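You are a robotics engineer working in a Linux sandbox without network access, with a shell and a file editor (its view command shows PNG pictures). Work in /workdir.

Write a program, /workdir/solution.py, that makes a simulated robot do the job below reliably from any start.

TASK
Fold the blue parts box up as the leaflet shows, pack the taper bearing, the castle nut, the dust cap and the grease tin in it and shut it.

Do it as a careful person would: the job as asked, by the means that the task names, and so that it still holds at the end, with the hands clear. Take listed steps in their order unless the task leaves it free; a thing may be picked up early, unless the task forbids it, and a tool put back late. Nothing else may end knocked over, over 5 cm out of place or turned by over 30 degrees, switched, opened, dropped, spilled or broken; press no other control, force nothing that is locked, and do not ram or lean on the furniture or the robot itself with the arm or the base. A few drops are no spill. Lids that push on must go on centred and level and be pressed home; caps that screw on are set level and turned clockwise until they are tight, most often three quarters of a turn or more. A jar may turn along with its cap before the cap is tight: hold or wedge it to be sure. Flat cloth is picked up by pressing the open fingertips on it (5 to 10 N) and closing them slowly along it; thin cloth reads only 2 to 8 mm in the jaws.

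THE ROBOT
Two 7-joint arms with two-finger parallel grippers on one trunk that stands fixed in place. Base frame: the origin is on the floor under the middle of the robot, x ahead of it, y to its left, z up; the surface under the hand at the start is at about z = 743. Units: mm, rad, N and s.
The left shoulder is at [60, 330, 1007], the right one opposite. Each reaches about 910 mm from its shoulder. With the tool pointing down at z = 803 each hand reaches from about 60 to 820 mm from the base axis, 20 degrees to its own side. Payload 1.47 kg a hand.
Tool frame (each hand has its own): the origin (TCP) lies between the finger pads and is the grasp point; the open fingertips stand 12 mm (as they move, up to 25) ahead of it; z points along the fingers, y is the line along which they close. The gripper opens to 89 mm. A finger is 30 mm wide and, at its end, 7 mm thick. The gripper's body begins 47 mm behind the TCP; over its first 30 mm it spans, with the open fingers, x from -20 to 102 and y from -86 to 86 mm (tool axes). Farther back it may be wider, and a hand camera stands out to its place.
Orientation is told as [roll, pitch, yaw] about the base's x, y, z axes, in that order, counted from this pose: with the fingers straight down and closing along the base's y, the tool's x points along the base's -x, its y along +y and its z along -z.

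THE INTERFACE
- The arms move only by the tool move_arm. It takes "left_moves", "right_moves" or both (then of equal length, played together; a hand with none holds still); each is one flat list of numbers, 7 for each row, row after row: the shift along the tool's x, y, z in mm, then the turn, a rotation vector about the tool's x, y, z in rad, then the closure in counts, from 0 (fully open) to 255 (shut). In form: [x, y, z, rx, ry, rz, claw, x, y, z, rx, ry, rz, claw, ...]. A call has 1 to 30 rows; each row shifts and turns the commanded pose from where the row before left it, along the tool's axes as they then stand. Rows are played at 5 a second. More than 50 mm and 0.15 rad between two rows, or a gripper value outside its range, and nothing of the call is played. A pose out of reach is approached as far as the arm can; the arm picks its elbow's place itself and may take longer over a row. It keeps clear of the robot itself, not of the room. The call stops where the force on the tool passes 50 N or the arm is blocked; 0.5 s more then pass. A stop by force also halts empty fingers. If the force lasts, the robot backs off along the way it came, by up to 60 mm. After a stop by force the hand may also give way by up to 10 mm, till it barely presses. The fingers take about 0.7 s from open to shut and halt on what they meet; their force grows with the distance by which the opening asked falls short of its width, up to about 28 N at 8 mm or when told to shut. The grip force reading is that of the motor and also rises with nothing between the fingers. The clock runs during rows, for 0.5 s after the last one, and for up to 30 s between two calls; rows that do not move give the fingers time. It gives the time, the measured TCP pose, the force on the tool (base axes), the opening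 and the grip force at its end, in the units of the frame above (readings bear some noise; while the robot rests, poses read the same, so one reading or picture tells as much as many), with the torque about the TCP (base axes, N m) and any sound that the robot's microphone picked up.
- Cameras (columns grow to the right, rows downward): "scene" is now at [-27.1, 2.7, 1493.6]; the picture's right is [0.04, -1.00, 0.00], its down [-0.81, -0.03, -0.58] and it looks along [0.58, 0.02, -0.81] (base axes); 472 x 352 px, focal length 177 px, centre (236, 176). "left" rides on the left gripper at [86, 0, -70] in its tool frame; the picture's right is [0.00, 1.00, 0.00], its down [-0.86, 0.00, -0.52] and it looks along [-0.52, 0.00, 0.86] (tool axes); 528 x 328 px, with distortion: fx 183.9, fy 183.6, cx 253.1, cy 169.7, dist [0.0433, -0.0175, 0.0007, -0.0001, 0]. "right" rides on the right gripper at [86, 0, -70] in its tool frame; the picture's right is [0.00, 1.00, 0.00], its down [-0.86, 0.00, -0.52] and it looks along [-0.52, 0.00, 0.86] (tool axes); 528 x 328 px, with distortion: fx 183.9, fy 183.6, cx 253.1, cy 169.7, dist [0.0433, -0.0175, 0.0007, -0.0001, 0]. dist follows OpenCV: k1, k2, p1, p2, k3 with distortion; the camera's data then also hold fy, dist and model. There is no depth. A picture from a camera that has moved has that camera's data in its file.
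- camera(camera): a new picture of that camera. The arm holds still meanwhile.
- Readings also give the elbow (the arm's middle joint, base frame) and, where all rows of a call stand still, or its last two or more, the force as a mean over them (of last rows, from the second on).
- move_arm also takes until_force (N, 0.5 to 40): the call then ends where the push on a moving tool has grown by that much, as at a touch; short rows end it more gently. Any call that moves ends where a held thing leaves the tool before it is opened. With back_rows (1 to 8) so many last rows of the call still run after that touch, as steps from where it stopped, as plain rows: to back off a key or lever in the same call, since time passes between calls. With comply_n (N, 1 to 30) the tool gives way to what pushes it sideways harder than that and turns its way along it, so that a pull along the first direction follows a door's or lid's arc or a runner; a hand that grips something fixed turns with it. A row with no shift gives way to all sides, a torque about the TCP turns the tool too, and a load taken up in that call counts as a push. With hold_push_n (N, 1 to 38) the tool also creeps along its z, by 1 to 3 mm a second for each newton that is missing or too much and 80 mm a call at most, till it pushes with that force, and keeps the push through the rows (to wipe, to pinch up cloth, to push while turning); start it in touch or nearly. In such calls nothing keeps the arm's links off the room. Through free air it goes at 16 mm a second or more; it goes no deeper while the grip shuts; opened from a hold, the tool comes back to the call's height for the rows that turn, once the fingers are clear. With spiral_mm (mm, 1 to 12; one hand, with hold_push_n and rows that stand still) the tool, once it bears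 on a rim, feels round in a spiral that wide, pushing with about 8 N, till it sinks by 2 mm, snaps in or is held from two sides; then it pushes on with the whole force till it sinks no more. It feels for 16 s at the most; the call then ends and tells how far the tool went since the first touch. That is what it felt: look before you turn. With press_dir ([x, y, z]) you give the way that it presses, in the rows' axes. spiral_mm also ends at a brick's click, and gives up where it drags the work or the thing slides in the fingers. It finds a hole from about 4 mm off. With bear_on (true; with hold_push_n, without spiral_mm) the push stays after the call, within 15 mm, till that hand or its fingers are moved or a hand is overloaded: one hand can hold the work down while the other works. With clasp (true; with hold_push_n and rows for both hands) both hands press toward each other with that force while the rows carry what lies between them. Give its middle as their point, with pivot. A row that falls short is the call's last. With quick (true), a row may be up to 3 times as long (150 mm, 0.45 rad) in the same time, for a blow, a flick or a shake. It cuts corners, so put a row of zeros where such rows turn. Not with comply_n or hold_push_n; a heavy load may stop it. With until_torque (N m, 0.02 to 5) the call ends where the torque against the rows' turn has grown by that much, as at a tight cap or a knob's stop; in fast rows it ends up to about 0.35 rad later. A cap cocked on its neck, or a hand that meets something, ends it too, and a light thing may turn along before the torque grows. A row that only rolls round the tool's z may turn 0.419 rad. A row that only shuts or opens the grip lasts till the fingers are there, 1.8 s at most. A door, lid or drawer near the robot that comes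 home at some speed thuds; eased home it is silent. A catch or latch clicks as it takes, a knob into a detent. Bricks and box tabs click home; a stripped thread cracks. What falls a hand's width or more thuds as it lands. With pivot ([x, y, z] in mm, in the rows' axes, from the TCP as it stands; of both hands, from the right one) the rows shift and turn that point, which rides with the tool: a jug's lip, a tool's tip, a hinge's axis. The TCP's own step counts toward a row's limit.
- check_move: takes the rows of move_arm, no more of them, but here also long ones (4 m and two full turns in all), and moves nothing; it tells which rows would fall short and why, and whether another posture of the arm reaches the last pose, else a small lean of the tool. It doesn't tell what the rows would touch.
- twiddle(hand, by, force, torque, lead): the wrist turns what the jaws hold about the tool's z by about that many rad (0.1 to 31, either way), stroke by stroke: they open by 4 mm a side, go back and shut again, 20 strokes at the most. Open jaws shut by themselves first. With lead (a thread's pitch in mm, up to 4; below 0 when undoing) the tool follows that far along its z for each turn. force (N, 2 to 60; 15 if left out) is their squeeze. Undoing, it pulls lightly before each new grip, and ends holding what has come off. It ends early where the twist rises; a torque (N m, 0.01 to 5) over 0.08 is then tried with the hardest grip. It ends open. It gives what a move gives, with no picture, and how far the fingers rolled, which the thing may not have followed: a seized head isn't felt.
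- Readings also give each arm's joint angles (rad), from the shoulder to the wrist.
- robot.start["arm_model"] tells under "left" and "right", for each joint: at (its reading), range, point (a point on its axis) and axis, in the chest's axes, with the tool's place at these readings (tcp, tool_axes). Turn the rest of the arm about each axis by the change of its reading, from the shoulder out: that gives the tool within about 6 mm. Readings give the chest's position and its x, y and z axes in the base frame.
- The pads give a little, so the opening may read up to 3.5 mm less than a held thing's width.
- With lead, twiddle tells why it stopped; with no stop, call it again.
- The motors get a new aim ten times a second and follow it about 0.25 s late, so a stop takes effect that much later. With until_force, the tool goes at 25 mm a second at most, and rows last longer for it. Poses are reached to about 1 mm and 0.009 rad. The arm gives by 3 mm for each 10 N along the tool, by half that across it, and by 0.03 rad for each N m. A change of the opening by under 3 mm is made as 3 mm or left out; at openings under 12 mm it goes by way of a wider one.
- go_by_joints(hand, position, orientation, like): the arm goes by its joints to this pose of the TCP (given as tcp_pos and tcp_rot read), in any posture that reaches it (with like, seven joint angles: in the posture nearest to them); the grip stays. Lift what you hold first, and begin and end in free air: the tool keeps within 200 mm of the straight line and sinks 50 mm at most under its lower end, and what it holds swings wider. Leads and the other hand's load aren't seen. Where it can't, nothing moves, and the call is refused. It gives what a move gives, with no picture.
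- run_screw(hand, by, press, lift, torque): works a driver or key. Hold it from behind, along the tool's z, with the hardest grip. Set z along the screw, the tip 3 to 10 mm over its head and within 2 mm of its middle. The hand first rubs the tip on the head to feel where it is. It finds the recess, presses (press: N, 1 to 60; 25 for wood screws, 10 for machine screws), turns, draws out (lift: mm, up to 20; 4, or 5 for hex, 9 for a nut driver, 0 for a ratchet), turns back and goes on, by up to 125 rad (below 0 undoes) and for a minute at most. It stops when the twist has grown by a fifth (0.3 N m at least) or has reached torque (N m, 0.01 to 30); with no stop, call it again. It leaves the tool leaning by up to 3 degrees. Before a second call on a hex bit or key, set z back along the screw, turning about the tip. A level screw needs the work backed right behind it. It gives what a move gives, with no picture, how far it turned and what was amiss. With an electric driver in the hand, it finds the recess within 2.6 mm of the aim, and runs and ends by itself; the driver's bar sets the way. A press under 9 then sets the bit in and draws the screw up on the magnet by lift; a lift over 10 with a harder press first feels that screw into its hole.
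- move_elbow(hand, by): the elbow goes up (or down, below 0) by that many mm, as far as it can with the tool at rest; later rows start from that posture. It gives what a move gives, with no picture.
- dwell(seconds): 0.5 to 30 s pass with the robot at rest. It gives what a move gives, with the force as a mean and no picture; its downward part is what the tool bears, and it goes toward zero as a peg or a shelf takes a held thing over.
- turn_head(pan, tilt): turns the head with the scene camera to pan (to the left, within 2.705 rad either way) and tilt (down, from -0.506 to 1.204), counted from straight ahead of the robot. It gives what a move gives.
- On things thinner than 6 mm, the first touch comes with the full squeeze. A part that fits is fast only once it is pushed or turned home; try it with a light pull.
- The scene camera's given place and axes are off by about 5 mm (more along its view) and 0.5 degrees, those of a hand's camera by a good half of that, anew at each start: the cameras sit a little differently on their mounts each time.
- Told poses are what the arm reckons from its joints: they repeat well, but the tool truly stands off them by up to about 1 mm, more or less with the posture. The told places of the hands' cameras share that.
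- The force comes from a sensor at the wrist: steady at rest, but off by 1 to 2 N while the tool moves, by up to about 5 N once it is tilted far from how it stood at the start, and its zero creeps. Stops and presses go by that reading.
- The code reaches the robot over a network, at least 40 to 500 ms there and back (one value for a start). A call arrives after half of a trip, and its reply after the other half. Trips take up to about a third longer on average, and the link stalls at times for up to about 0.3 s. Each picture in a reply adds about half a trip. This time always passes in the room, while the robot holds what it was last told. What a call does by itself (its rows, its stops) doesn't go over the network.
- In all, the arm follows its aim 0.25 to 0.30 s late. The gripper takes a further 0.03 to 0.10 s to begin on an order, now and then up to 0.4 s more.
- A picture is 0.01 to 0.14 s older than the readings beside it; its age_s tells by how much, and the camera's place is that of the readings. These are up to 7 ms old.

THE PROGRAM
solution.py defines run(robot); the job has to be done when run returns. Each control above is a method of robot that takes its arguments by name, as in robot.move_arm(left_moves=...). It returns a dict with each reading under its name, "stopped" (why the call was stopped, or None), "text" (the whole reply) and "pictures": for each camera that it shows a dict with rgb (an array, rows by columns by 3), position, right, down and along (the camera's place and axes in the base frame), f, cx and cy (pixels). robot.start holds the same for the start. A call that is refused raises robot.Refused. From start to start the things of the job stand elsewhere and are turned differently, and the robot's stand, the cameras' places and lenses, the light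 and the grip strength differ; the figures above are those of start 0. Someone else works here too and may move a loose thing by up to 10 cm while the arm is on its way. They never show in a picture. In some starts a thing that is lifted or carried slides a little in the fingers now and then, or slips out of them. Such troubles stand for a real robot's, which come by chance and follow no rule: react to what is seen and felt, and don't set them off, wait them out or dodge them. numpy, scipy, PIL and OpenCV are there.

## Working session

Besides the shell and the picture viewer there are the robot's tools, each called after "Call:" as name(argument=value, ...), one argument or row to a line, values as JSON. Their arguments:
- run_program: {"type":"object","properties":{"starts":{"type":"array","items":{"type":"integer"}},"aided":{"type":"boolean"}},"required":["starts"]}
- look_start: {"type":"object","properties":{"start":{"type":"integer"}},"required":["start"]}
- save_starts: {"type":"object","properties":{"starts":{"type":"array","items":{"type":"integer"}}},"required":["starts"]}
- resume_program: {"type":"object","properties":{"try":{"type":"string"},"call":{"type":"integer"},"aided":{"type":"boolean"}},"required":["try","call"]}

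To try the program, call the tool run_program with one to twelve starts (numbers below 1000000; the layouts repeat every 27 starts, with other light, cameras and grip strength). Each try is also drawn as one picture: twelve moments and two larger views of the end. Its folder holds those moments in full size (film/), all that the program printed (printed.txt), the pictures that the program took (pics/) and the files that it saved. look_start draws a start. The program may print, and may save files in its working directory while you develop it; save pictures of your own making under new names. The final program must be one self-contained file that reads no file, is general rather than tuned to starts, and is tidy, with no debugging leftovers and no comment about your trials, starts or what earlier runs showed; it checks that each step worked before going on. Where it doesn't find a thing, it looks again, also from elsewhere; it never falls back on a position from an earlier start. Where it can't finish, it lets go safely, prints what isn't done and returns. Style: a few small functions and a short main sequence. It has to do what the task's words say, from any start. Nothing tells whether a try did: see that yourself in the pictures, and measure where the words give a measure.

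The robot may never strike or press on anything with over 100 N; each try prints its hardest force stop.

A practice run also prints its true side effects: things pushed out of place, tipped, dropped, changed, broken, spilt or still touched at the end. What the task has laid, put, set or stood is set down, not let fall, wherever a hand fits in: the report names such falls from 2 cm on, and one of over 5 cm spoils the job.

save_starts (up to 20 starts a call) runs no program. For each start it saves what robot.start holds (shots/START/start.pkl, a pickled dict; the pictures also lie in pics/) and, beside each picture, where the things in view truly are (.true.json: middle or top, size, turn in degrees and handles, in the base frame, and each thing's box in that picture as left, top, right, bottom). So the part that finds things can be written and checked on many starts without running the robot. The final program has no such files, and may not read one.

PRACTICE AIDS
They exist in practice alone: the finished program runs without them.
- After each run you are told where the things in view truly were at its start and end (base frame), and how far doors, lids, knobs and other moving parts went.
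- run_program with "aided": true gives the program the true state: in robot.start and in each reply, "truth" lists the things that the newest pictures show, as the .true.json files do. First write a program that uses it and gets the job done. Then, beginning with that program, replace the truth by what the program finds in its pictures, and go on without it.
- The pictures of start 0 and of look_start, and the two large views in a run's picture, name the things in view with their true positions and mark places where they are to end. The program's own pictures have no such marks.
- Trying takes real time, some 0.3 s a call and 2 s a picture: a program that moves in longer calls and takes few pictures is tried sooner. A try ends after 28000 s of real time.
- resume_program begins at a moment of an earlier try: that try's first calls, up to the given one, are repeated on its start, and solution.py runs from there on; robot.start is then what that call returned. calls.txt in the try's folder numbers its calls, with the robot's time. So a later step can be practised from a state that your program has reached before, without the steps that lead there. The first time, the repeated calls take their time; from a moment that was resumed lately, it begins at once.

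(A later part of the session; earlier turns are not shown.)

Call:
run_program(
  starts=[47,28,30,34,35,39,40,41],
  aided=true,
)

```text
start 47: the program ran to its end; ended at 1003 s after 455 calls; force stops 0; side effects: none; picture: runs/048_start47/film.png
truly, at the start (base frame, mm): blue parts box middle [584.0, -159.0, 737.0], turned -94.0 degrees; taper bearing middle [786.0, 18.0, 743.0], turned -111.0 degrees; blue parts box inside top [586.0, -159.0, 738.0], turned -94.0 degrees; castle nut middle [589.0, 116.0, 744.0], turned -113.0 degrees; dust cap middle [547.0, -401.0, 745.0], turned -9.0 degrees; grease tin middle [416.0, -367.0, 744.0], turned 155.0 degrees; blue parts box left front ear middle [498.0, -25.0, 737.0], turned to -0.0 degrees (shut 90.0, open 0.0); blue parts box left side middle [593.0, -31.0, 737.0], turned to 0.0 degrees (shut 90.0, open 0.0); blue parts box inner wall middle [442.0, -150.0, 737.0], turned to -0.0 degrees (shut 90.0, open 0.0); blue parts box wall top middle [466.0, -151.0, 737.0], turned to -0.0 degrees (shut 90.0, open 0.0); blue parts box front wall middle [491.0, -153.0, 737.0], turned to -0.0 degrees (shut 90.0, open 0.0); blue parts box right front ear middle [481.0, -281.0, 737.0], turned to -0.0 degrees (shut 90.0, open 0.0); blue parts box left back ear middle [685.0, -38.0, 737.0], turned to 0.0 degrees (shut 90.0, open 0.0); blue parts box right side middle [576.0, -287.0, 737.0], turned to 0.0 degrees (shut 90.0, open 0.0); blue parts box right back ear middle [668.0, -293.0, 737.0], turned to 0.0 degrees (shut 90.0, open 0.0); blue parts box back wall middle [677.0, -165.0, 737.0], turned to -0.0 degrees (shut 90.0, open 0.0)
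truly, at the end (base frame, mm): blue parts box left side middle [539.0, 84.0, 758.0], turned to 89.9 degrees (shut 90.0, open 0.0); blue parts box left lid wing middle [544.0, 78.0, 762.0], turned to 96.2 degrees (shut 90.0, open 0.0); blue parts box right side middle [537.0, -129.0, 758.0], turned to 90.2 degrees (shut 90.0, open 0.0); blue parts box right lid wing middle [541.0, -122.0, 762.0], turned to 97.6 degrees (shut 90.0, open 0.0); blue parts box lid middle [545.0, -22.0, 778.0], turned to 94.1 degrees (shut 90.0, open 0.0); blue parts box wall top middle [470.0, -21.0, 780.0], turned to 86.9 degrees (shut 90.0, open 0.0); blue parts box inner wall middle [473.0, -21.0, 759.0], turned to 92.1 degrees (shut 90.0, open 0.0); blue parts box front wall middle [466.0, -21.0, 758.0], turned to 89.3 degrees (shut 90.0, open 0.0); blue parts box back wall middle [611.0, -23.0, 758.0], turned to 87.2 degrees (shut 90.0, open 0.0)
truly, parts that move: blue parts box left front ear turns from 90 (shut) to 0 (open) degrees: -0 at the start, -76.5 to 143.2 on the way, 89.5 at the end; blue parts box left side turns from 90 (shut) to 0 (open) degrees: 0 at the start, 0 to 160 on the way, 89.9 at the end; blue parts box inner wall turns from 90 (shut) to 0 (open) degrees: -0 at the start, -0 to 109 on the way, 92.1 at the end; blue parts box wall top turns from 90 (shut) to 0 (open) degrees: -0 at the start, -0 to 98.1 on the way, 86.9 at the end; blue parts box front wall turns from 90 (shut) to 0 (open) degrees: -0 at the start, -0 to 90.6 on the way, 89.3 at the end; blue parts box right front ear turns from 90 (shut) to 0 (open) degrees: -0 at the start, -75.4 to 141.3 on the way, 89.5 at the end; blue parts box left back ear turns from 90 (shut) to 0 (open) degrees: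 0 at the start, -76.4 to 142.6 on the way, 89.3 at the end; blue parts box right side turns from 90 (shut) to 0 (open) degrees: 0 at the start, 0 to 159.7 on the way, 90.2 at the end
The box is folded, packed and shut.

start 28: the program ran to its end; ended at 1003 s after 475 calls; force stops 0; side effects: none; picture: runs/048_start28/film.png
truly, at the start (base frame, mm): blue parts box middle [558.0, 178.0, 741.0], turned -79.0 degrees; taper bearing middle [534.0, 422.0, 747.0], turned -64.0 degrees; blue parts box inside top [560.0, 178.0, 742.0], turned -79.0 degrees; castle nut middle [640.0, 377.0, 748.0], turned -16.0 degrees; dust cap middle [652.0, -98.0, 749.0], turned -64.0 degrees; grease tin middle [760.0, -42.0, 748.0], turned 175.0 degrees; blue parts box left front ear middle [441.0, 286.0, 741.0], turned to -0.0 degrees (shut 90.0, open 0.0); blue parts box left side middle [534.0, 304.0, 741.0], turned to 0.0 degrees (shut 90.0, open 0.0); blue parts box left back ear middle [626.0, 321.0, 741.0], turned to 0.0 degrees (shut 90.0, open 0.0); blue parts box wall top middle [442.0, 156.0, 741.0], turned to -0.0 degrees (shut 90.0, open 0.0); blue parts box front wall middle [466.0, 161.0, 741.0], turned to -0.0 degrees (shut 90.0, open 0.0); blue parts box inner wall middle [418.0, 152.0, 741.0], turned to 0.0 degrees (shut 90.0, open 0.0); blue parts box back wall middle [650.0, 195.0, 741.0], turned to -0.0 degrees (shut 90.0, open 0.0); blue parts box left lid wing middle [717.0, 328.0, 741.0], turned to 0.0 degrees (shut 90.0, open 0.0)
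truly, at the end (base frame, mm): blue parts box inside top [513.0, 26.0, 742.0], turned -90.0 degrees; blue parts box right side middle [512.0, -81.0, 762.0], turned to 89.7 degrees (shut 90.0, open 0.0); blue parts box right lid wing middle [517.0, -75.0, 765.0], turned to 95.3 degrees (shut 90.0, open 0.0); blue parts box left side middle [511.0, 132.0, 762.0], turned to 90.4 degrees (shut 90.0, open 0.0); blue parts box left lid wing middle [516.0, 127.0, 765.0], turned to 94.8 degrees (shut 90.0, open 0.0); blue parts box wall top middle [443.0, 25.0, 784.0], turned to 87.5 degrees (shut 90.0, open 0.0); blue parts box lid middle [519.0, 26.0, 782.0], turned to 94.7 degrees (shut 90.0, open 0.0); blue parts box inner wall middle [447.0, 26.0, 763.0], turned to 91.5 degrees (shut 90.0, open 0.0); blue parts box front wall middle [440.0, 25.0, 762.0], turned to 89.3 degrees (shut 90.0, open 0.0); blue parts box back wall middle [584.0, 26.0, 762.0], turned to 87.2 degrees (shut 90.0, open 0.0)
truly, parts that move: blue parts box left front ear turns from 90 (shut) to 0 (open) degrees: -0 at the start, -75 to 141.5 on the way, 89.6 at the end; blue parts box left side turns from 90 (shut) to 0 (open) degrees: 0 at the start, 0 to 159.5 on the way, 90.4 at the end; blue parts box left back ear turns from 90 (shut) to 0 (open) degrees: 0 at the start, -75 to 145.7 on the way, 89.4 at the end; blue parts box wall top turns from 90 (shut) to 0 (open) degrees: -0 at the start, -0 to 98.4 on the way, 87.5 at the end; blue parts box front wall turns from 90 (shut) to 0 (open) degrees: -0 at the start, -0 to 90.6 on the way, 89.3 at the end; blue parts box inner wall turns from 90 (shut) to 0 (open) degrees: 0 at the start, 0 to 108.7 on the way, 91.5 at the end; blue parts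 box back wall turns from 90 (shut) to 0 (open) degrees: -0 at the start, -0.8 to 90.6 on the way, 87.2 at the end; blue parts box left lid wing turns from 90 (shut) to 0 (open) degrees: 0 at the start, -0.1 to 163 on the way, 94.8 at the end
The box is folded, packed and shut.

start 30: the program ran to its end; ended at 1029 s after 443 calls; force stops 0; side effects: none; picture: runs/048_start30/film.png
truly, at the start (base frame, mm): blue parts box middle [556.0, -136.0, 748.0], turned -91.0 degrees; taper bearing middle [646.0, 78.0, 754.0], turned -157.0 degrees; blue parts box inside top [558.0, -136.0, 749.0], turned -91.0 degrees; castle nut middle [415.0, 32.0, 755.0], turned -165.0 degrees; dust cap middle [403.0, -350.0, 756.0], turned 156.0 degrees; grease tin middle [575.0, -400.0, 755.0], turned 164.0 degrees; blue parts box left front ear middle [462.0, -7.0, 748.0], turned to -0.0 degrees (shut 90.0, open 0.0); blue parts box right front ear middle [460.0, -263.0, 748.0], turned to -0.0 degrees (shut 90.0, open 0.0); blue parts box left side middle [558.0, -8.0, 748.0], turned to 0.0 degrees (shut 90.0, open 0.0); blue parts box inner wall middle [414.0, -134.0, 748.0], turned to 0.0 degrees (shut 90.0, open 0.0); blue parts box wall top middle [438.0, -134.0, 748.0], turned to -0.0 degrees (shut 90.0, open 0.0); blue parts box front wall middle [463.0, -135.0, 748.0], turned to -0.0 degrees (shut 90.0, open 0.0); blue parts box right side middle [555.0, -264.0, 748.0], turned to 0.0 degrees (shut 90.0, open 0.0); blue parts box left back ear middle [650.0, -9.0, 748.0], turned to 0.0 degrees (shut 90.0, open 0.0); blue parts box right back ear middle [648.0, -265.0, 748.0], turned to 0.0 degrees (shut 90.0, open 0.0)
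truly, at the end (base frame, mm): blue parts box inside top [477.0, 0.0, 749.0], turned -94.0 degrees; blue parts box right lid wing middle [472.0, -100.0, 773.0], turned to 96.0 degrees (shut 90.0, open 0.0); blue parts box right side middle [467.0, -106.0, 770.0], turned to 90.0 degrees (shut 90.0, open 0.0); blue parts box left side middle [483.0, 106.0, 770.0], turned to 90.4 degrees (shut 90.0, open 0.0); blue parts box left lid wing middle [487.0, 99.0, 773.0], turned to 97.3 degrees (shut 90.0, open 0.0); blue parts box lid middle [482.0, 0.0, 790.0], turned to 94.0 degrees (shut 90.0, open 0.0); blue parts box wall top middle [407.0, 5.0, 791.0], turned to 87.7 degrees (shut 90.0, open 0.0); blue parts box inner wall middle [411.0, 5.0, 770.0], turned to 91.3 degrees (shut 90.0, open 0.0); blue parts box front wall middle [403.0, 5.0, 770.0], turned to 89.3 degrees (shut 90.0, open 0.0); blue parts box back wall middle [548.0, -5.0, 770.0], turned to 87.2 degrees (shut 90.0, open 0.0)
truly, parts that move: blue parts box left front ear turns from 90 (shut) to 0 (open) degrees: -0 at the start, -75.1 to 145.2 on the way, 89.6 at the end; blue parts box right front ear turns from 90 (shut) to 0 (open) degrees: -0 at the start, -74.2 to 143.3 on the way, 89.5 at the end; blue parts box left side turns from 90 (shut) to 0 (open) degrees: 0 at the start, 0 to 159.6 on the way, 90.4 at the end; blue parts box inner wall turns from 90 (shut) to 0 (open) degrees: 0 at the start, 0 to 109.2 on the way, 91.3 at the end; blue parts box wall top turns from 90 (shut) to 0 (open) degrees: -0 at the start, -0 to 97.9 on the way, 87.7 at the end; blue parts box front wall turns from 90 (shut) to 0 (open) degrees: -0 at the start, -0 to 90.6 on the way, 89.3 at the end; blue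 parts box right side turns from 90 (shut) to 0 (open) degrees: 0 at the start, 0 to 159.3 on the way, 90 at the end; blue parts box left back ear turns from 90 (shut) to 0 (open) degrees: 0 at the start, -75.1 to 146.9 on the way, 89.4 at the end
The box is folded, packed and shut.

start 34: the program ran to its end; ended at 853 s after 426 calls; force stops 0; side effects: none; picture: runs/048_start34/film.png
truly, at the start (base frame, mm): blue parts box middle [494.0, -93.0, 742.0], turned -110.0 degrees; taper bearing middle [693.0, 131.0, 749.0], turned 129.0 degrees; blue parts box inside top [495.0, -94.0, 744.0], turned -110.0 degrees; castle nut middle [550.0, 182.0, 750.0], turned -177.0 degrees; dust cap middle [474.0, -337.0, 750.0], turned 166.0 degrees; grease tin middle [640.0, -393.0, 750.0], turned -177.0 degrees; blue parts box left front ear middle [447.0, 60.0, 742.0], turned to -0.0 degrees (shut 90.0, open 0.0); blue parts box left side middle [537.0, 28.0, 742.0], turned to 0.0 degrees (shut 90.0, open 0.0); blue parts box inner wall middle [360.0, -45.0, 742.0], turned to 0.0 degrees (shut 90.0, open 0.0); blue parts box wall top middle [382.0, -53.0, 742.0], turned to -0.0 degrees (shut 90.0, open 0.0); blue parts box front wall middle [406.0, -61.0, 742.0], turned to -0.0 degrees (shut 90.0, open 0.0); blue parts box right side middle [450.0, -214.0, 742.0], turned to 0.0 degrees (shut 90.0, open 0.0); blue parts box right back ear middle [537.0, -245.0, 742.0], turned to 0.0 degrees (shut 90.0, open 0.0); blue parts box left back ear middle [624.0, -4.0, 742.0], turned to 0.0 degrees (shut 90.0, open 0.0); blue parts box right front ear middle [361.0, -181.0, 742.0], turned to -0.0 degrees (shut 90.0, open 0.0); blue parts box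 right lid wing middle [627.0, -266.0, 742.0], turned to 0.0 degrees (shut 90.0, open 0.0)
truly, at the end (base frame, mm): blue parts box inside top [459.0, -52.0, 744.0], turned -96.0 degrees; blue parts box right side middle [446.0, -158.0, 764.0], turned to 90.6 degrees (shut 90.0, open 0.0); blue parts box right lid wing middle [452.0, -153.0, 767.0], turned to 94.0 degrees (shut 90.0, open 0.0); blue parts box left side middle [468.0, 54.0, 764.0], turned to 89.9 degrees (shut 90.0, open 0.0); blue parts box left lid wing middle [472.0, 48.0, 767.0], turned to 93.2 degrees (shut 90.0, open 0.0); blue parts box wall top middle [389.0, -45.0, 786.0], turned to 88.1 degrees (shut 90.0, open 0.0); blue parts box lid middle [464.0, -53.0, 783.0], turned to 94.7 degrees (shut 90.0, open 0.0); blue parts box inner wall middle [393.0, -46.0, 765.0], turned to 91.0 degrees (shut 90.0, open 0.0); blue parts box front wall middle [386.0, -45.0, 764.0], turned to 89.3 degrees (shut 90.0, open 0.0); blue parts box back wall middle [530.0, -60.0, 764.0], turned to 87.2 degrees (shut 90.0, open 0.0); leaflet middle [880.0, 247.0, 874.0], turned -92.0 degrees
truly, parts that move: blue parts box left front ear turns from 90 (shut) to 0 (open) degrees: -0 at the start, -75.4 to 144.1 on the way, 89.5 at the end; blue parts box left side turns from 90 (shut) to 0 (open) degrees: 0 at the start, 0 to 159.7 on the way, 89.9 at the end; blue parts box inner wall turns from 90 (shut) to 0 (open) degrees: 0 at the start, 0 to 109 on the way, 91 at the end; blue parts box wall top turns from 90 (shut) to 0 (open) degrees: -0 at the start, -0 to 98.1 on the way, 88.1 at the end; blue parts box front wall turns from 90 (shut) to 0 (open) degrees: -0 at the start, -0 to 90.6 on the way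, 89.3 at the end; blue parts box right side turns from 90 (shut) to 0 (open) degrees: 0 at the start, 0 to 159.6 on the way, 90.6 at the end; blue parts box right back ear turns from 90 (shut) to 0 (open) degrees: 0 at the start, -75.1 to 146.2 on the way, 89.4 at the end; blue parts box left back ear turns from 90 (shut) to 0 (open) degrees: 0 at the start, -75.4 to 142.9 on the way, 89.3 at the end
The box is folded, packed and shut.

start 35: the program ran to its end; ended at 1062 s after 458 calls; force stops 0; side effects: none; picture: runs/048_start35/film.png
truly, at the start (base frame, mm): blue parts box middle [482.0, 49.0, 744.0], turned -114.0 degrees; taper bearing middle [515.0, 237.0, 750.0], turned -57.0 degrees; blue parts box inside top [484.0, 48.0, 745.0], turned -114.0 degrees; castle nut middle [639.0, 206.0, 751.0], turned -116.0 degrees; dust cap middle [685.0, -217.0, 751.0], turned -10.0 degrees; grease tin middle [548.0, -354.0, 751.0], turned 138.0 degrees; blue parts box left front ear middle [447.0, 204.0, 744.0], turned to -0.0 degrees (shut 90.0, open 0.0); blue parts box front wall middle [397.0, 87.0, 744.0], turned to -0.0 degrees (shut 90.0, open 0.0); blue parts box wall top middle [374.0, 97.0, 744.0], turned to -0.0 degrees (shut 90.0, open 0.0); blue parts box inner wall middle [352.0, 106.0, 744.0], turned to 0.0 degrees (shut 90.0, open 0.0); blue parts box left side middle [534.0, 166.0, 744.0], turned to 0.0 degrees (shut 90.0, open 0.0); blue parts box right side middle [431.0, -68.0, 744.0], turned to 0.0 degrees (shut 90.0, open 0.0); blue parts box right back ear middle [515.0, -106.0, 744.0], turned to 0.0 degrees (shut 90.0, open 0.0); blue parts box right front ear middle [343.0, -30.0, 744.0], turned to -0.0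 degrees (shut 90.0, open 0.0); blue parts box left back ear middle [619.0, 128.0, 744.0], turned to 0.0 degrees (shut 90.0, open 0.0); blue parts box back wall middle [568.0, 11.0, 744.0], turned to -0.0 degrees (shut 90.0, open 0.0)
truly, at the end (base frame, mm): blue parts box right lid wing middle [462.0, -98.0, 769.0], turned to 93.7 degrees (shut 90.0, open 0.0); blue parts box right side middle [457.0, -103.0, 765.0], turned to 90.4 degrees (shut 90.0, open 0.0); blue parts box left lid wing middle [484.0, 103.0, 769.0], turned to 90.4 degrees (shut 90.0, open 0.0); blue parts box left side middle [480.0, 108.0, 765.0], turned to 90.6 degrees (shut 90.0, open 0.0); blue parts box wall top middle [400.0, 10.0, 787.0], turned to 87.0 degrees (shut 90.0, open 0.0); blue parts box lid middle [475.0, 2.0, 786.0], turned to 93.8 degrees (shut 90.0, open 0.0); blue parts box lid flap middle [409.0, 9.0, 767.0], turned to 85.6 degrees (shut 90.0, open 0.0); blue parts box inner wall middle [404.0, 10.0, 766.0], turned to 92.1 degrees (shut 90.0, open 0.0); blue parts box front wall middle [397.0, 10.0, 765.0], turned to 89.3 degrees (shut 90.0, open 0.0); blue parts box back wall middle [541.0, -5.0, 765.0], turned to 87.1 degrees (shut 90.0, open 0.0); leaflet middle [826.0, 380.0, 875.0], turned -91.0 degrees
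truly, parts that move: blue parts box left front ear turns from 90 (shut) to 0 (open) degrees: -0 at the start, -74.3 to 144.1 on the way, 89.6 at the end; blue parts box front wall turns from 90 (shut) to 0 (open) degrees: -0 at the start, -0 to 90.6 on the way, 89.3 at the end; blue parts box wall top turns from 90 (shut) to 0 (open) degrees: -0 at the start, -0 to 98.1 on the way, 87 at the end; blue parts box inner wall turns from 90 (shut) to 0 (open) degrees: 0 at the start, 0 to 109.1 on the way, 92.1 at the end; blue parts box left side turns from 90 (shut) to 0 (open) degrees: 0 at the start, 0 to 159.3 on the way, 90.6 at the end; blue parts box right side turns from 90 (shut) to 0 (open) degrees: 0 at the start, 0 to 159.5 on the way, 90.4 at the end; blue parts box right back ear turns from 90 (shut) to 0 (open) degrees: 0 at the start, -75 to 147.1 on the way, 89.4 at the end; blue parts box right front ear turns from 90 (shut) to 0 (open) degrees: -0 at the start, -75 to 141.6 on the way, 89.6 at the end
The box is folded, packed and shut.

start 39: the program ran to its end; ended at 899 s after 442 calls; force stops 0; side effects: none; picture: runs/048_start39/film.png
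truly, at the start (base frame, mm): blue parts box middle [473.0, -176.0, 749.0], turned -91.0 degrees; taper bearing middle [493.0, 88.0, 755.0], turned -37.0 degrees; blue parts box inside top [474.0, -176.0, 750.0], turned -91.0 degrees; castle nut middle [664.0, 45.0, 756.0], turned 115.0 degrees; dust cap middle [600.0, -386.0, 756.0], turned 14.0 degrees; grease tin middle [378.0, -446.0, 756.0], turned -49.0 degrees; blue parts box right side middle [471.0, -304.0, 749.0], turned to 0.0 degrees (shut 90.0, open 0.0); blue parts box right front ear middle [375.0, -302.0, 749.0], turned to -0.0 degrees (shut 90.0, open 0.0); blue parts box right back ear middle [563.0, -305.0, 749.0], turned to 0.0 degrees (shut 90.0, open 0.0); blue parts box right lid wing middle [655.0, -296.0, 749.0], turned to 0.0 degrees (shut 90.0, open 0.0); blue parts box front wall middle [379.0, -174.0, 749.0], turned to -0.0 degrees (shut 90.0, open 0.0); blue parts box back wall middle [566.0, -177.0, 749.0], turned to -0.0 degrees (shut 90.0, open 0.0); blue parts box wall top middle [354.0, -174.0, 749.0], turned to -0.0 degrees (shut 90.0, open 0.0); blue parts box left back ear middle [567.0, -49.0, 749.0], turned to 0.0 degrees (shut 90.0, open 0.0); blue parts box inner wall middle [330.0, -174.0, 749.0], turned to 0.0 degrees (shut 90.0, open 0.0); blue parts box left side middle [474.0, -47.0, 749.0], turned to 0.0 degrees (shut 90.0, open 0.0)
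truly, at the end (base frame, mm): blue parts box inside top [432.0, -3.0, 750.0], turned -90.0 degrees; blue parts box right side middle [430.0, -109.0, 770.0], turned to 90.3 degrees (shut 90.0, open 0.0); blue parts box right lid wing middle [435.0, -103.0, 773.0], turned to 96.4 degrees (shut 90.0, open 0.0); blue parts box left side middle [431.0, 104.0, 770.0], turned to 89.8 degrees (shut 90.0, open 0.0); blue parts box left lid wing middle [436.0, 97.0, 773.0], turned to 96.1 degrees (shut 90.0, open 0.0); blue parts box wall top middle [362.0, -3.0, 792.0], turned to 89.0 degrees (shut 90.0, open 0.0); blue parts box lid middle [438.0, -3.0, 789.0], turned to 94.7 degrees (shut 90.0, open 0.0); blue parts box inner wall middle [366.0, -3.0, 771.0], turned to 90.1 degrees (shut 90.0, open 0.0); blue parts box front wall middle [359.0, -3.0, 770.0], turned to 89.3 degrees (shut 90.0, open 0.0); blue parts box back wall middle [503.0, -3.0, 770.0], turned to 87.2 degrees (shut 90.0, open 0.0)
truly, parts that move: blue parts box right side turns from 90 (shut) to 0 (open) degrees: 0 at the start, 0 to 159.2 on the way, 90.3 at the end; blue parts box right front ear turns from 90 (shut) to 0 (open) degrees: -0 at the start, -73.9 to 143.3 on the way, 89.6 at the end; blue parts box right back ear turns from 90 (shut) to 0 (open) degrees: 0 at the start, -73.9 to 147.2 on the way, 89.4 at the end; blue parts box right lid wing turns from 90 (shut) to 0 (open) degrees: 0 at the start, -0.7 to 165.6 on the way, 96.4 at the end; blue parts box front wall turns from 90 (shut) to 0 (open) degrees: -0 at the start, -0 to 90.6 on the way, 89.3 at the end; blue parts box back wall turns from 90 (shut) to 0 (open) degrees: -0 at the start, -0.9 to 90.6 on the way, 87.2 at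 the end; blue parts box wall top turns from 90 (shut) to 0 (open) degrees: -0 at the start, -0 to 98.3 on the way, 89 at the end; blue parts box left back ear turns from 90 (shut) to 0 (open) degrees: 0 at the start, -75.6 to 143.7 on the way, 89.3 at the end
The box is folded, packed and shut.

start 40: the program ran to its end; ended at 1072 s after 458 calls; force stops 0; side effects: none; picture: runs/048_start40/film.png
truly, at the start (base frame, mm): blue parts box middle [515.0, 3.0, 749.0], turned -110.0 degrees; taper bearing middle [390.0, 279.0, 756.0], turned 67.0 degrees; blue parts box inside top [517.0, 3.0, 751.0], turned -110.0 degrees; castle nut middle [610.0, 269.0, 757.0], turned 41.0 degrees; dust cap middle [333.0, -181.0, 757.0], turned 34.0 degrees; grease tin middle [556.0, -246.0, 757.0], turned 179.0 degrees; blue parts box right side middle [470.0, -117.0, 749.0], turned to 0.0 degrees (shut 90.0, open 0.0); blue parts box right front ear middle [381.0, -83.0, 749.0], turned to -0.0 degrees (shut 90.0, open 0.0); blue parts box right back ear middle [557.0, -149.0, 749.0], turned to 0.0 degrees (shut 90.0, open 0.0); blue parts box left front ear middle [470.0, 156.0, 749.0], turned to -0.0 degrees (shut 90.0, open 0.0); blue parts box front wall middle [428.0, 36.0, 749.0], turned to -0.0 degrees (shut 90.0, open 0.0); blue parts box wall top middle [404.0, 45.0, 749.0], turned to -0.0 degrees (shut 90.0, open 0.0); blue parts box inner wall middle [381.0, 53.0, 749.0], turned to 0.0 degrees (shut 90.0, open 0.0); blue parts box back wall middle [602.0, -29.0, 749.0], turned to -0.0 degrees (shut 90.0, open 0.0); blue parts box left side middle [560.0, 123.0, 749.0], turned to 0.0 degrees (shut 90.0, open 0.0); blue parts box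 right lid wing middle [646.0, -172.0, 749.0], turned to 0.0 degrees (shut 90.0, open 0.0)
truly, at the end (base frame, mm): blue parts box inside top [475.0, -20.0, 751.0], turned -96.0 degrees; blue parts box left lid wing middle [489.0, 80.0, 775.0], turned to 95.1 degrees (shut 90.0, open 0.0); blue parts box left side middle [485.0, 86.0, 771.0], turned to 90.7 degrees (shut 90.0, open 0.0); blue parts box right lid wing middle [468.0, -120.0, 775.0], turned to 95.4 degrees (shut 90.0, open 0.0); blue parts box right side middle [463.0, -126.0, 771.0], turned to 90.6 degrees (shut 90.0, open 0.0); blue parts box lid middle [481.0, -21.0, 791.0], turned to 94.0 degrees (shut 90.0, open 0.0); blue parts box wall top middle [405.0, -13.0, 793.0], turned to 85.5 degrees (shut 90.0, open 0.0); blue parts box inner wall middle [409.0, -13.0, 772.0], turned to 93.5 degrees (shut 90.0, open 0.0); blue parts box front wall middle [402.0, -13.0, 771.0], turned to 89.3 degrees (shut 90.0, open 0.0); blue parts box back wall middle [546.0, -27.0, 771.0], turned to 87.2 degrees (shut 90.0, open 0.0); leaflet middle [807.0, 340.0, 880.0], turned -99.0 degrees
truly, parts that move: blue parts box right side turns from 90 (shut) to 0 (open) degrees: 0 at the start, 0 to 158.9 on the way, 90.6 at the end; blue parts box right front ear turns from 90 (shut) to 0 (open) degrees: -0 at the start, -72.9 to 143.3 on the way, 89.6 at the end; blue parts box right back ear turns from 90 (shut) to 0 (open) degrees: 0 at the start, -72.9 to 148.4 on the way, 89.4 at the end; blue parts box left front ear turns from 90 (shut) to 0 (open) degrees: -0 at the start, -76.3 to 142.5 on the way, 89.6 at the end; blue parts box front wall turns from 90 (shut) to 0 (open) degrees: -0 at the start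, -0 to 90.6 on the way, 89.3 at the end; blue parts box wall top turns from 90 (shut) to 0 (open) degrees: -0 at the start, -0 to 98.5 on the way, 85.5 at the end; blue parts box inner wall turns from 90 (shut) to 0 (open) degrees: 0 at the start, 0 to 109 on the way, 93.5 at the end; blue parts box back wall turns from 90 (shut) to 0 (open) degrees: -0 at the start, -0.8 to 90.6 on the way, 87.2 at the end
The box is folded, packed and shut.

start 41: the program ran to its end; ended at 1027 s after 469 calls; force stops 0; side effects: none; picture: runs/048_start41/film.png
truly, at the start (base frame, mm): blue parts box middle [540.0, -53.0, 749.0], turned -110.0 degrees; taper bearing middle [519.0, 209.0, 755.0], turned 130.0 degrees; blue parts box inside top [542.0, -54.0, 750.0], turned -110.0 degrees; castle nut middle [613.0, 174.0, 756.0], turned 89.0 degrees; dust cap middle [463.0, -249.0, 757.0], turned 110.0 degrees; grease tin middle [616.0, -303.0, 756.0], turned 37.0 degrees; blue parts box right back ear middle [583.0, -205.0, 749.0], turned to 0.0 degrees (shut 90.0, open 0.0); blue parts box right side middle [496.0, -173.0, 749.0], turned to 0.0 degrees (shut 90.0, open 0.0); blue parts box right lid wing middle [672.0, -228.0, 749.0], turned to 0.0 degrees (shut 90.0, open 0.0); blue parts box right front ear middle [406.0, -140.0, 749.0], turned to -0.0 degrees (shut 90.0, open 0.0); blue parts box left front ear middle [495.0, 100.0, 749.0], turned to -0.0 degrees (shut 90.0, open 0.0); blue parts box inner wall middle [407.0, -4.0, 749.0], turned to 0.0 degrees (shut 90.0, open 0.0); blue parts box back wall middle [628.0, -86.0, 749.0], turned to -0.0 degrees (shut 90.0, open 0.0); blue parts box wall top middle [430.0, -12.0, 749.0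], turned to -0.0 degrees (shut 90.0, open 0.0); blue parts box front wall middle [453.0, -21.0, 749.0], turned to -0.0 degrees (shut 90.0, open 0.0); blue parts box left side middle [585.0, 67.0, 749.0], turned to 0.0 degrees (shut 90.0, open 0.0)
truly, at the end (base frame, mm): blue parts box right side middle [490.0, -108.0, 771.0], turned to 89.9 degrees (shut 90.0, open 0.0); blue parts box right lid wing middle [495.0, -102.0, 774.0], turned to 95.1 degrees (shut 90.0, open 0.0); blue parts box left side middle [497.0, 105.0, 771.0], turned to 89.9 degrees (shut 90.0, open 0.0); blue parts box left lid wing middle [501.0, 98.0, 774.0], turned to 96.2 degrees (shut 90.0, open 0.0); blue parts box wall top middle [425.0, 0.0, 792.0], turned to 87.1 degrees (shut 90.0, open 0.0); blue parts box lid middle [500.0, -2.0, 790.0], turned to 94.4 degrees (shut 90.0, open 0.0); blue parts box inner wall middle [429.0, 0.0, 771.0], turned to 91.9 degrees (shut 90.0, open 0.0); blue parts box front wall middle [422.0, 0.0, 771.0], turned to 89.3 degrees (shut 90.0, open 0.0); blue parts box back wall middle [566.0, -4.0, 771.0], turned to 87.2 degrees (shut 90.0, open 0.0)
truly, parts that move: blue parts box right back ear turns from 90 (shut) to 0 (open) degrees: 0 at the start, -74.7 to 145.3 on the way, 89.3 at the end; blue parts box right side turns from 90 (shut) to 0 (open) degrees: 0 at the start, 0 to 159.5 on the way, 89.9 at the end; blue parts box right lid wing turns from 90 (shut) to 0 (open) degrees: 0 at the start, -0.9 to 163.3 on the way, 95.1 at the end; blue parts box right front ear turns from 90 (shut) to 0 (open) degrees: -0 at the start, -74.7 to 143.8 on the way, 89.5 at the end; blue parts box left front ear turns from 90 (shut) to 0 (open) degrees: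 -0 at the start, -74.3 to 143.3 on the way, 89.5 at the end; blue parts box inner wall turns from 90 (shut) to 0 (open) degrees: 0 at the start, 0 to 108.7 on the way, 91.9 at the end; blue parts box back wall turns from 90 (shut) to 0 (open) degrees: -0 at the start, -0.8 to 90.6 on the way, 87.2 at the end; blue parts box wall top turns from 90 (shut) to 0 (open) degrees: -0 at the start, -0 to 97.9 on the way, 87.1 at the end
The box is folded, packed and shut.
```

```bash
cd /workdir; dev/S
```

```text
== runs/048_start28 drag:2 pry:18 fold_ear14 lock_front13 tuck_in7  picks 9
   >> 70 park stopped in row 7 (right hand): the held thing left the tool; the commanded pose is now the measu
   >> 316 crease_wing stopped in row 5 (left hand): the held thing left the tool; the commanded pose is now th
== runs/048_start30 drag:2 pry:18 fold_ear14 lock_front13 tuck_in7  picks 7
== runs/048_start34 drag:2 pry:18 fold_ear14 lock_front13 tuck_in7  picks 6
== runs/048_start35 drag:2 pry:18 fold_ear14 lock_front13 tuck_in7  picks 8
== runs/048_start39 drag:2 pry:18 fold_ear14 lock_front13 tuck_in7  picks 7
== runs/048_start40 drag:2 pry:18 fold_ear14 lock_front13 tuck_in7  picks 8
== runs/048_start41 drag:2 pry:18 fold_ear14 lock_front13 tuck_in7  picks 9
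== runs/048_start47 drag:2 pry:18 fold_ear14 lock_front13 tuck_in7  picks 8
```

```bash
cd /workdir && cp -r src dev/src_048 && wc -l src/* && cat dev/B && cat dev/S && ls runs | tail -20
```

```text
  109 src/a_model.py
  134 src/b_vision.py
  110 src/c_table.py
  187 src/d_bot.py
  281 src/e_room.py
  468 src/f_fold.py
 1289 total
#!/usr/bin/env python3
# build: B final | B [last] | B first last rundir
import sys,glob
a=sys.argv[1:]; s=''.join(open(f).read() for f in sorted(glob.glob('/workdir/src/*.py')))
if a!=['final']:
    first,last,call,saved='find_box',(a[0] if len(a)==1 else 'shut_lid'),0,''
    if len(a)==3:
        first,last=a[:2]; call,saved=open(f'/workdir/runs/{a[2]}/{first}.txt').read().split(); print('resume',a[2],call)
    s+=f'\nFIRST,LAST,CALL,SAVED={first!r},{last!r},{call},{saved!r}\n'+open('/workdir/dev/shim.py').read()
compile(s,'solution.py','exec'); open('/workdir/solution.py','w').write(s); print(s.count('\n'),'lines')
#!/bin/bash
# summary of all tries of the last (or given) batch, without the per-call lines
cd /workdir; n=${1:-$(ls runs | tail -1 | cut -c1-3)}
for d in runs/${n}*; do echo "== $d $(for k in 'drag:' 'pry:' 'fold_ear' 'lock_front' 'tuck_in' ; do echo -n "$k$(grep -c "^ \..* $k" $d/log.txt) "; done) picks $(grep -cE '^parts( \[[^]]*\][a-z0-9]*)?$' $d/log.txt)"; grep -v '^ \.' $d/log.txt | grep -E "${2:-FAILED|>>}" | grep -v 'heard: click, click' | cut -c1-110 | tail -5; grep OFF $d/log.txt | cut -c1-150 | head -2; done
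044_start47
044_start5
045_start5
046_start5
047_start28
047_start29
047_start30
047_start31
047_start34
047_start35
047_start39
047_start47
048_start28
048_start30
048_start34
048_start35
048_start39
048_start40
048_start41
048_start47
```

```bash
cd /workdir && cat src/a_model.py src/b_vision.py
```

```text
"""Folds the blue parts box, packs the four parts in it and shuts it.

Places are given in the box's own frame, in mm: u to the right, v from the front wall toward
the lid, w up from the table, with the origin under the middle of the box's floor.
Angles are in degrees. A side is LEFT or RIGHT and also names the hand that works there.
"""
import re
from collections import defaultdict, namedtuple
from functools import wraps
from itertools import product

import cv2
import numpy as np
from scipy import ndimage
from scipy.optimize import least_squares
from scipy.spatial.transform import Rotation

LEFT, RIGHT = -1, 1
FRONT, BACK = -1, 1
HAND = {LEFT: "left", RIGHT: "right"}
U, V, W = np.eye(3)


class Failed(Exception):
    """A step did not work."""


def vec(*xs):
    return np.array(xs, float)


def cos_sin(angle):
    return np.cos(np.radians(angle)), np.sin(np.radians(angle))


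def turn(axis, angle):
    return cv2.Rodrigues(np.radians(angle) * np.asarray(axis, float))[0]


# ---------------------------------------------------------------- the blank

CARD = 3.0          # thickness
HALF_U = 106.5      # creases of the side walls
HALF_V = 71.5       # creases of the front and the back wall
EAR_V = 68.1        # creases of the ears, and middle of the doubled front wall
WALL = 43.1         # height of a wall over its crease
LID = 133.0         # from the lid's crease to the tuck's
WING_U = 102.6      # creases of the lid's wings
MIDDLE = 48 * V     # of the flat blank


def mirrored(half):
    return half + [(-u, v) for u, v in half[::-1]]


def make_panels():
    """Panel -> (parent, point on its crease, direction away from the crease, flat outline)."""
    panels = {
        "floor": (None, (0, 0), V, mirrored([(106.5, -71.5), (106.5, 71.5)])),
        "front": ("floor", (0, -71.5), -V, mirrored([(108, -114.5), (108, -71.5)])),
        "rim": ("front", (0, -114.5), -V, mirrored([(104, -121.3), (104, -114.5)])),
        "inner": ("rim", (0, -121.3), -V,
                  mirrored([(42, -163), (45, -166), (74, -166), (77, -163), (101.5, -163), (104, -121.3)])),
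        "back": ("floor", (0, 71.5), V, mirrored([(108, 71.5), (108, 114.6)])),
        "lid": ("back", (0, 114.6), V, mirrored([(102.6, 114.6), (102.6, 247.6)])),
        "tuck": ("lid", (0, 247.6), V, mirrored([(99, 247.6), (85, 285.5)])),
    }
    for s in HAND:
        def own(outline):
            return [(s * u, v) for u, v in outline][::s]

        panels["side", s] = ("floor", (s * HALF_U, 0), s * U,
                             own([(106.5, -69), (149.7, -69), (149.7, 69), (106.5, 69)]))
        panels["ear", s, FRONT] = (("side", s), (0, -EAR_V), -V,
                                   own([(110, -68), (110, -124), (138, -124), (148.5, -102), (148.5, -68)]))
        panels["ear", s, BACK] = (("side", s), (0, EAR_V), V,
                                  own([(148.5, 68), (148.5, 99), (138, 119), (110, 119), (110, 68)]))
        panels["wing", s] = ("lid", (s * WING_U, 0), s * U,
                             own([(102.6, 122), (112, 128), (125, 142), (135, 158), (138, 175),
                                  (138, 227), (102.6, 241)]))
    return panels


PANELS = make_panels()


def place_panels(state):
    """Rotation and shift that take each flat panel into the base frame.

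    A state holds the box's x, y, z and yaw, each panel's fold and each camera's mounting error."""
    placed = {None: box_frame(state)}
    for name, (parent, crease, out, _) in PANELS.items():
        R, t = placed[parent]
        folded = R @ turn(vec(out[1], -out[0], 0), state[name])
        placed[name] = folded, t + (R - folded) @ vec(*crease, CARD / 2)
    return placed


def box_frame(state):
    return turn(W, state["yaw"]), vec(state["x"], state["y"], state["z"])


def middle_of(state):
    return vec(state["x"], state["y"]) + (turn(W, state["yaw"]) @ MIDDLE)[:2]


def placed_at(middle, yaw):
    x, y = middle - (turn(W, yaw) @ MIDDLE)[:2]
    return dict(x=x, y=y, yaw=yaw)


# ---------------------------------------------------------------- seeing the box

def project(cam, state, points):
    """Pixels of base-frame points, allowing for the camera's mounting error (mm and degrees)."""
    error = vec(*(state[cam["name"], i] for i in range(6)))
    axes = np.array([cam["right"], cam["down"], cam["along"]])
    p = ((points - cam["position"]) @ axes.T - error[:3]) @ turn(error[3:], 1)
    depth = np.maximum(p[..., 2], 5)
    x, y = p[..., 0] / depth, p[..., 1] / depth
    k1, k2, p1, p2, k3 = cam.get("dist", np.zeros(5))
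    r2 = np.minimum(x * x + y * y, 4)
    k = 1 + r2 * (k1 + r2 * (k2 + r2 * k3)) + 2 * (p1 * y + p2 * x)
    return np.stack([cam["cx"] + cam["f"] * (x * k + p2 * r2),
                     cam["cy"] + cam.get("fy", cam["f"]) * (y * k + p1 * r2)], -1) - 0.5


def sample(image, pixels):
    pixels = np.clip(pixels, -9, 9999).astype(np.float32)
    return cv2.remap(image, pixels[..., 0], pixels[..., 1], cv2.INTER_LINEAR)


def blueness(rgb):
    """Well above 0 on the card, below 0 on the wooden table, near 0 on the robot."""
    rgb = rgb.astype(np.float32)
    return (rgb[..., 2] - rgb[..., 0]) / (rgb[..., 2] + rgb[..., 0] + 20)


def card_votes(cam):
    """1 where a pixel shows card, -1 where it shows table, 0 where it tells nothing."""
    blue = blueness(cam["rgb"])
    return (blue > 0.12).astype(np.float32) - (blue < -0.12)


def border(corners):
    """Four points on each edge of a polygon."""
    return np.vstack(np.linspace(corners, np.roll(corners, -1, 0), 4, endpoint=False, axis=1))


def faces(cam, state, placed):
    """For each panel: the flat corners of the face that is turned to the camera, and their pixels."""
    for name, (_, _, _, outline) in PANELS.items():
        R, t = placed[name]
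        upper = (cam["position"] - t) @ R[:, 2] > CARD / 2
        corners = np.array([(u, v, CARD * upper) for u, v in outline])[::1 if upper else -1]
        yield name, corners, project(cam, state, border(corners) @ R.T + t)


def silhouette(cam, state):
    mask = np.zeros(cam["rgb"].shape[:2], np.float32)
    for _, _, pixels in faces(cam, state, place_panels(state)):
        cv2.fillPoly(mask, [np.round(pixels * 8).astype(np.int32)], 1, shift=3)
    return mask


def search(views, state, choices):
    """The one of these changes to the state under which the model covers the card best."""
    votes = [card_votes(cam) for cam in views]
    scores = np.array([sum(np.vdot(silhouette(cam, state | change), vote) for cam, vote in zip(views, votes))
                       for change in choices])
    return choices[np.argmax(scores > scores.max() - 25)]


def match_edges(cam, state, reach):
    """Pairs points on the model's outline with the nearest step from blue to table colour.

    Returns a list of (panel, flat points, pixels found, normals)."""
    mask, placed = silhouette(cam, state), place_panels(state)
    rgb = cv2.GaussianBlur(cam["rgb"].astype(np.float32), (0, 0), 0.7)
    blue, level = blueness(rgb), rgb[..., 2] - rgb[..., 0]
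    steps = np.arange(-reach - 2, reach + 2.1, 0.5)
    matches = []
    for name, corners, _ in faces(cam, state, placed):
        R, t = placed[name]
        points, ahead = [], []
        for a, b in zip(corners, np.roll(corners, -1, 0)):
            n = int(np.linalg.norm(b - a) / 6)
            points += [a + (b - a) * i / (n + 1) for i in range(1, n + 1)]
            ahead += [(b - a) / (n + 1)] * n
        points = np.array(points)
        at = project(cam, state, points @ R.T + t)
        along = project(cam, state, (points + ahead) @ R.T + t) - at
        normal = along[:, ::-1] * (-1, 1) / (np.linalg.norm(along, axis=1, keepdims=True) + 1e-9)
        keep = sample(mask, at[:, None] + normal[:, None] * vec(2, 3.5, 5, 7)[:, None]).max(1) < 0.3
        keep &= ((at > 4) & (at < vec(*mask.shape[::-1]) - 5)).all(1)
        line = at[:, None] + normal[:, None] * steps[:, None]
        colour, height = sample(blue, line), sample(level, line)
        drop = (height[:, 2:-6] - height[:, 6:-2]).clip(0)
        valid = (colour[:, :-8] > 0.1) & (colour[:, 8:] < -0.04)
        best = (drop * valid * (1 - 0.3 * abs(steps[4:-4]) / reach)).argmax(1)
        weight = drop ** 2 * (abs(np.arange(drop.shape[1]) - best[:, None]) <= 4) + 1e-9
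        found = at + normal * ((weight @ steps[4:-4]) / weight.sum(1))[:, None]
        keep &= valid.any(1)
        if keep.any():
            matches.append((name, points[keep], found[keep], normal[keep]))
    return matches


def edge_errors(views, matches, state):
    placed, errors = place_panels(state), [[]]
    for cam, own in zip(views, matches):
        if own:
            points = np.vstack([p @ placed[name][0].T + placed[name][1] for name, p, _, _ in own])
            found, normal = (np.vstack([match[i] for match in own]) for i in (2, 3))
            errors.append(((project(cam, state, points) - found) * normal).sum(1))
    return np.concatenate(errors)


def refine(views, state, slack):
    """Fits the model's outline to the pictures; slack tells what may change, and by about how much.

    Returns the changes and the number of outline points that then fit."""
    def changed(x):
        return {key: state[key] + by * slack[key] for key, by in zip(slack, x)}

    def errors(x):
        return np.r_[edge_errors(views, matches, state | changed(x)), x]

    x = np.zeros(len(slack))
    for reach in (8, 4, 2):
        matches = [match_edges(cam, state | changed(x), reach) for cam in views]
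        x = least_squares(errors, x, loss="cauchy", f_scale=reach / 3, ftol=1e-3).x
    return changed(x), (abs(edge_errors(views, matches, state | changed(x))) < 1.5).sum()


def follow(views, state):
    """Walks the model to where the box lies now."""
    size = 16
    while size >= 4:
        change = search(views, state, [{}] + [{key: state[key] + sign * size * unit} for sign in (-1, 1)
                                              for key, unit in (("x", 1), ("y", 1), ("yaw", 0.4))])
        state.update(change)
        size /= 1 if change else 2
```

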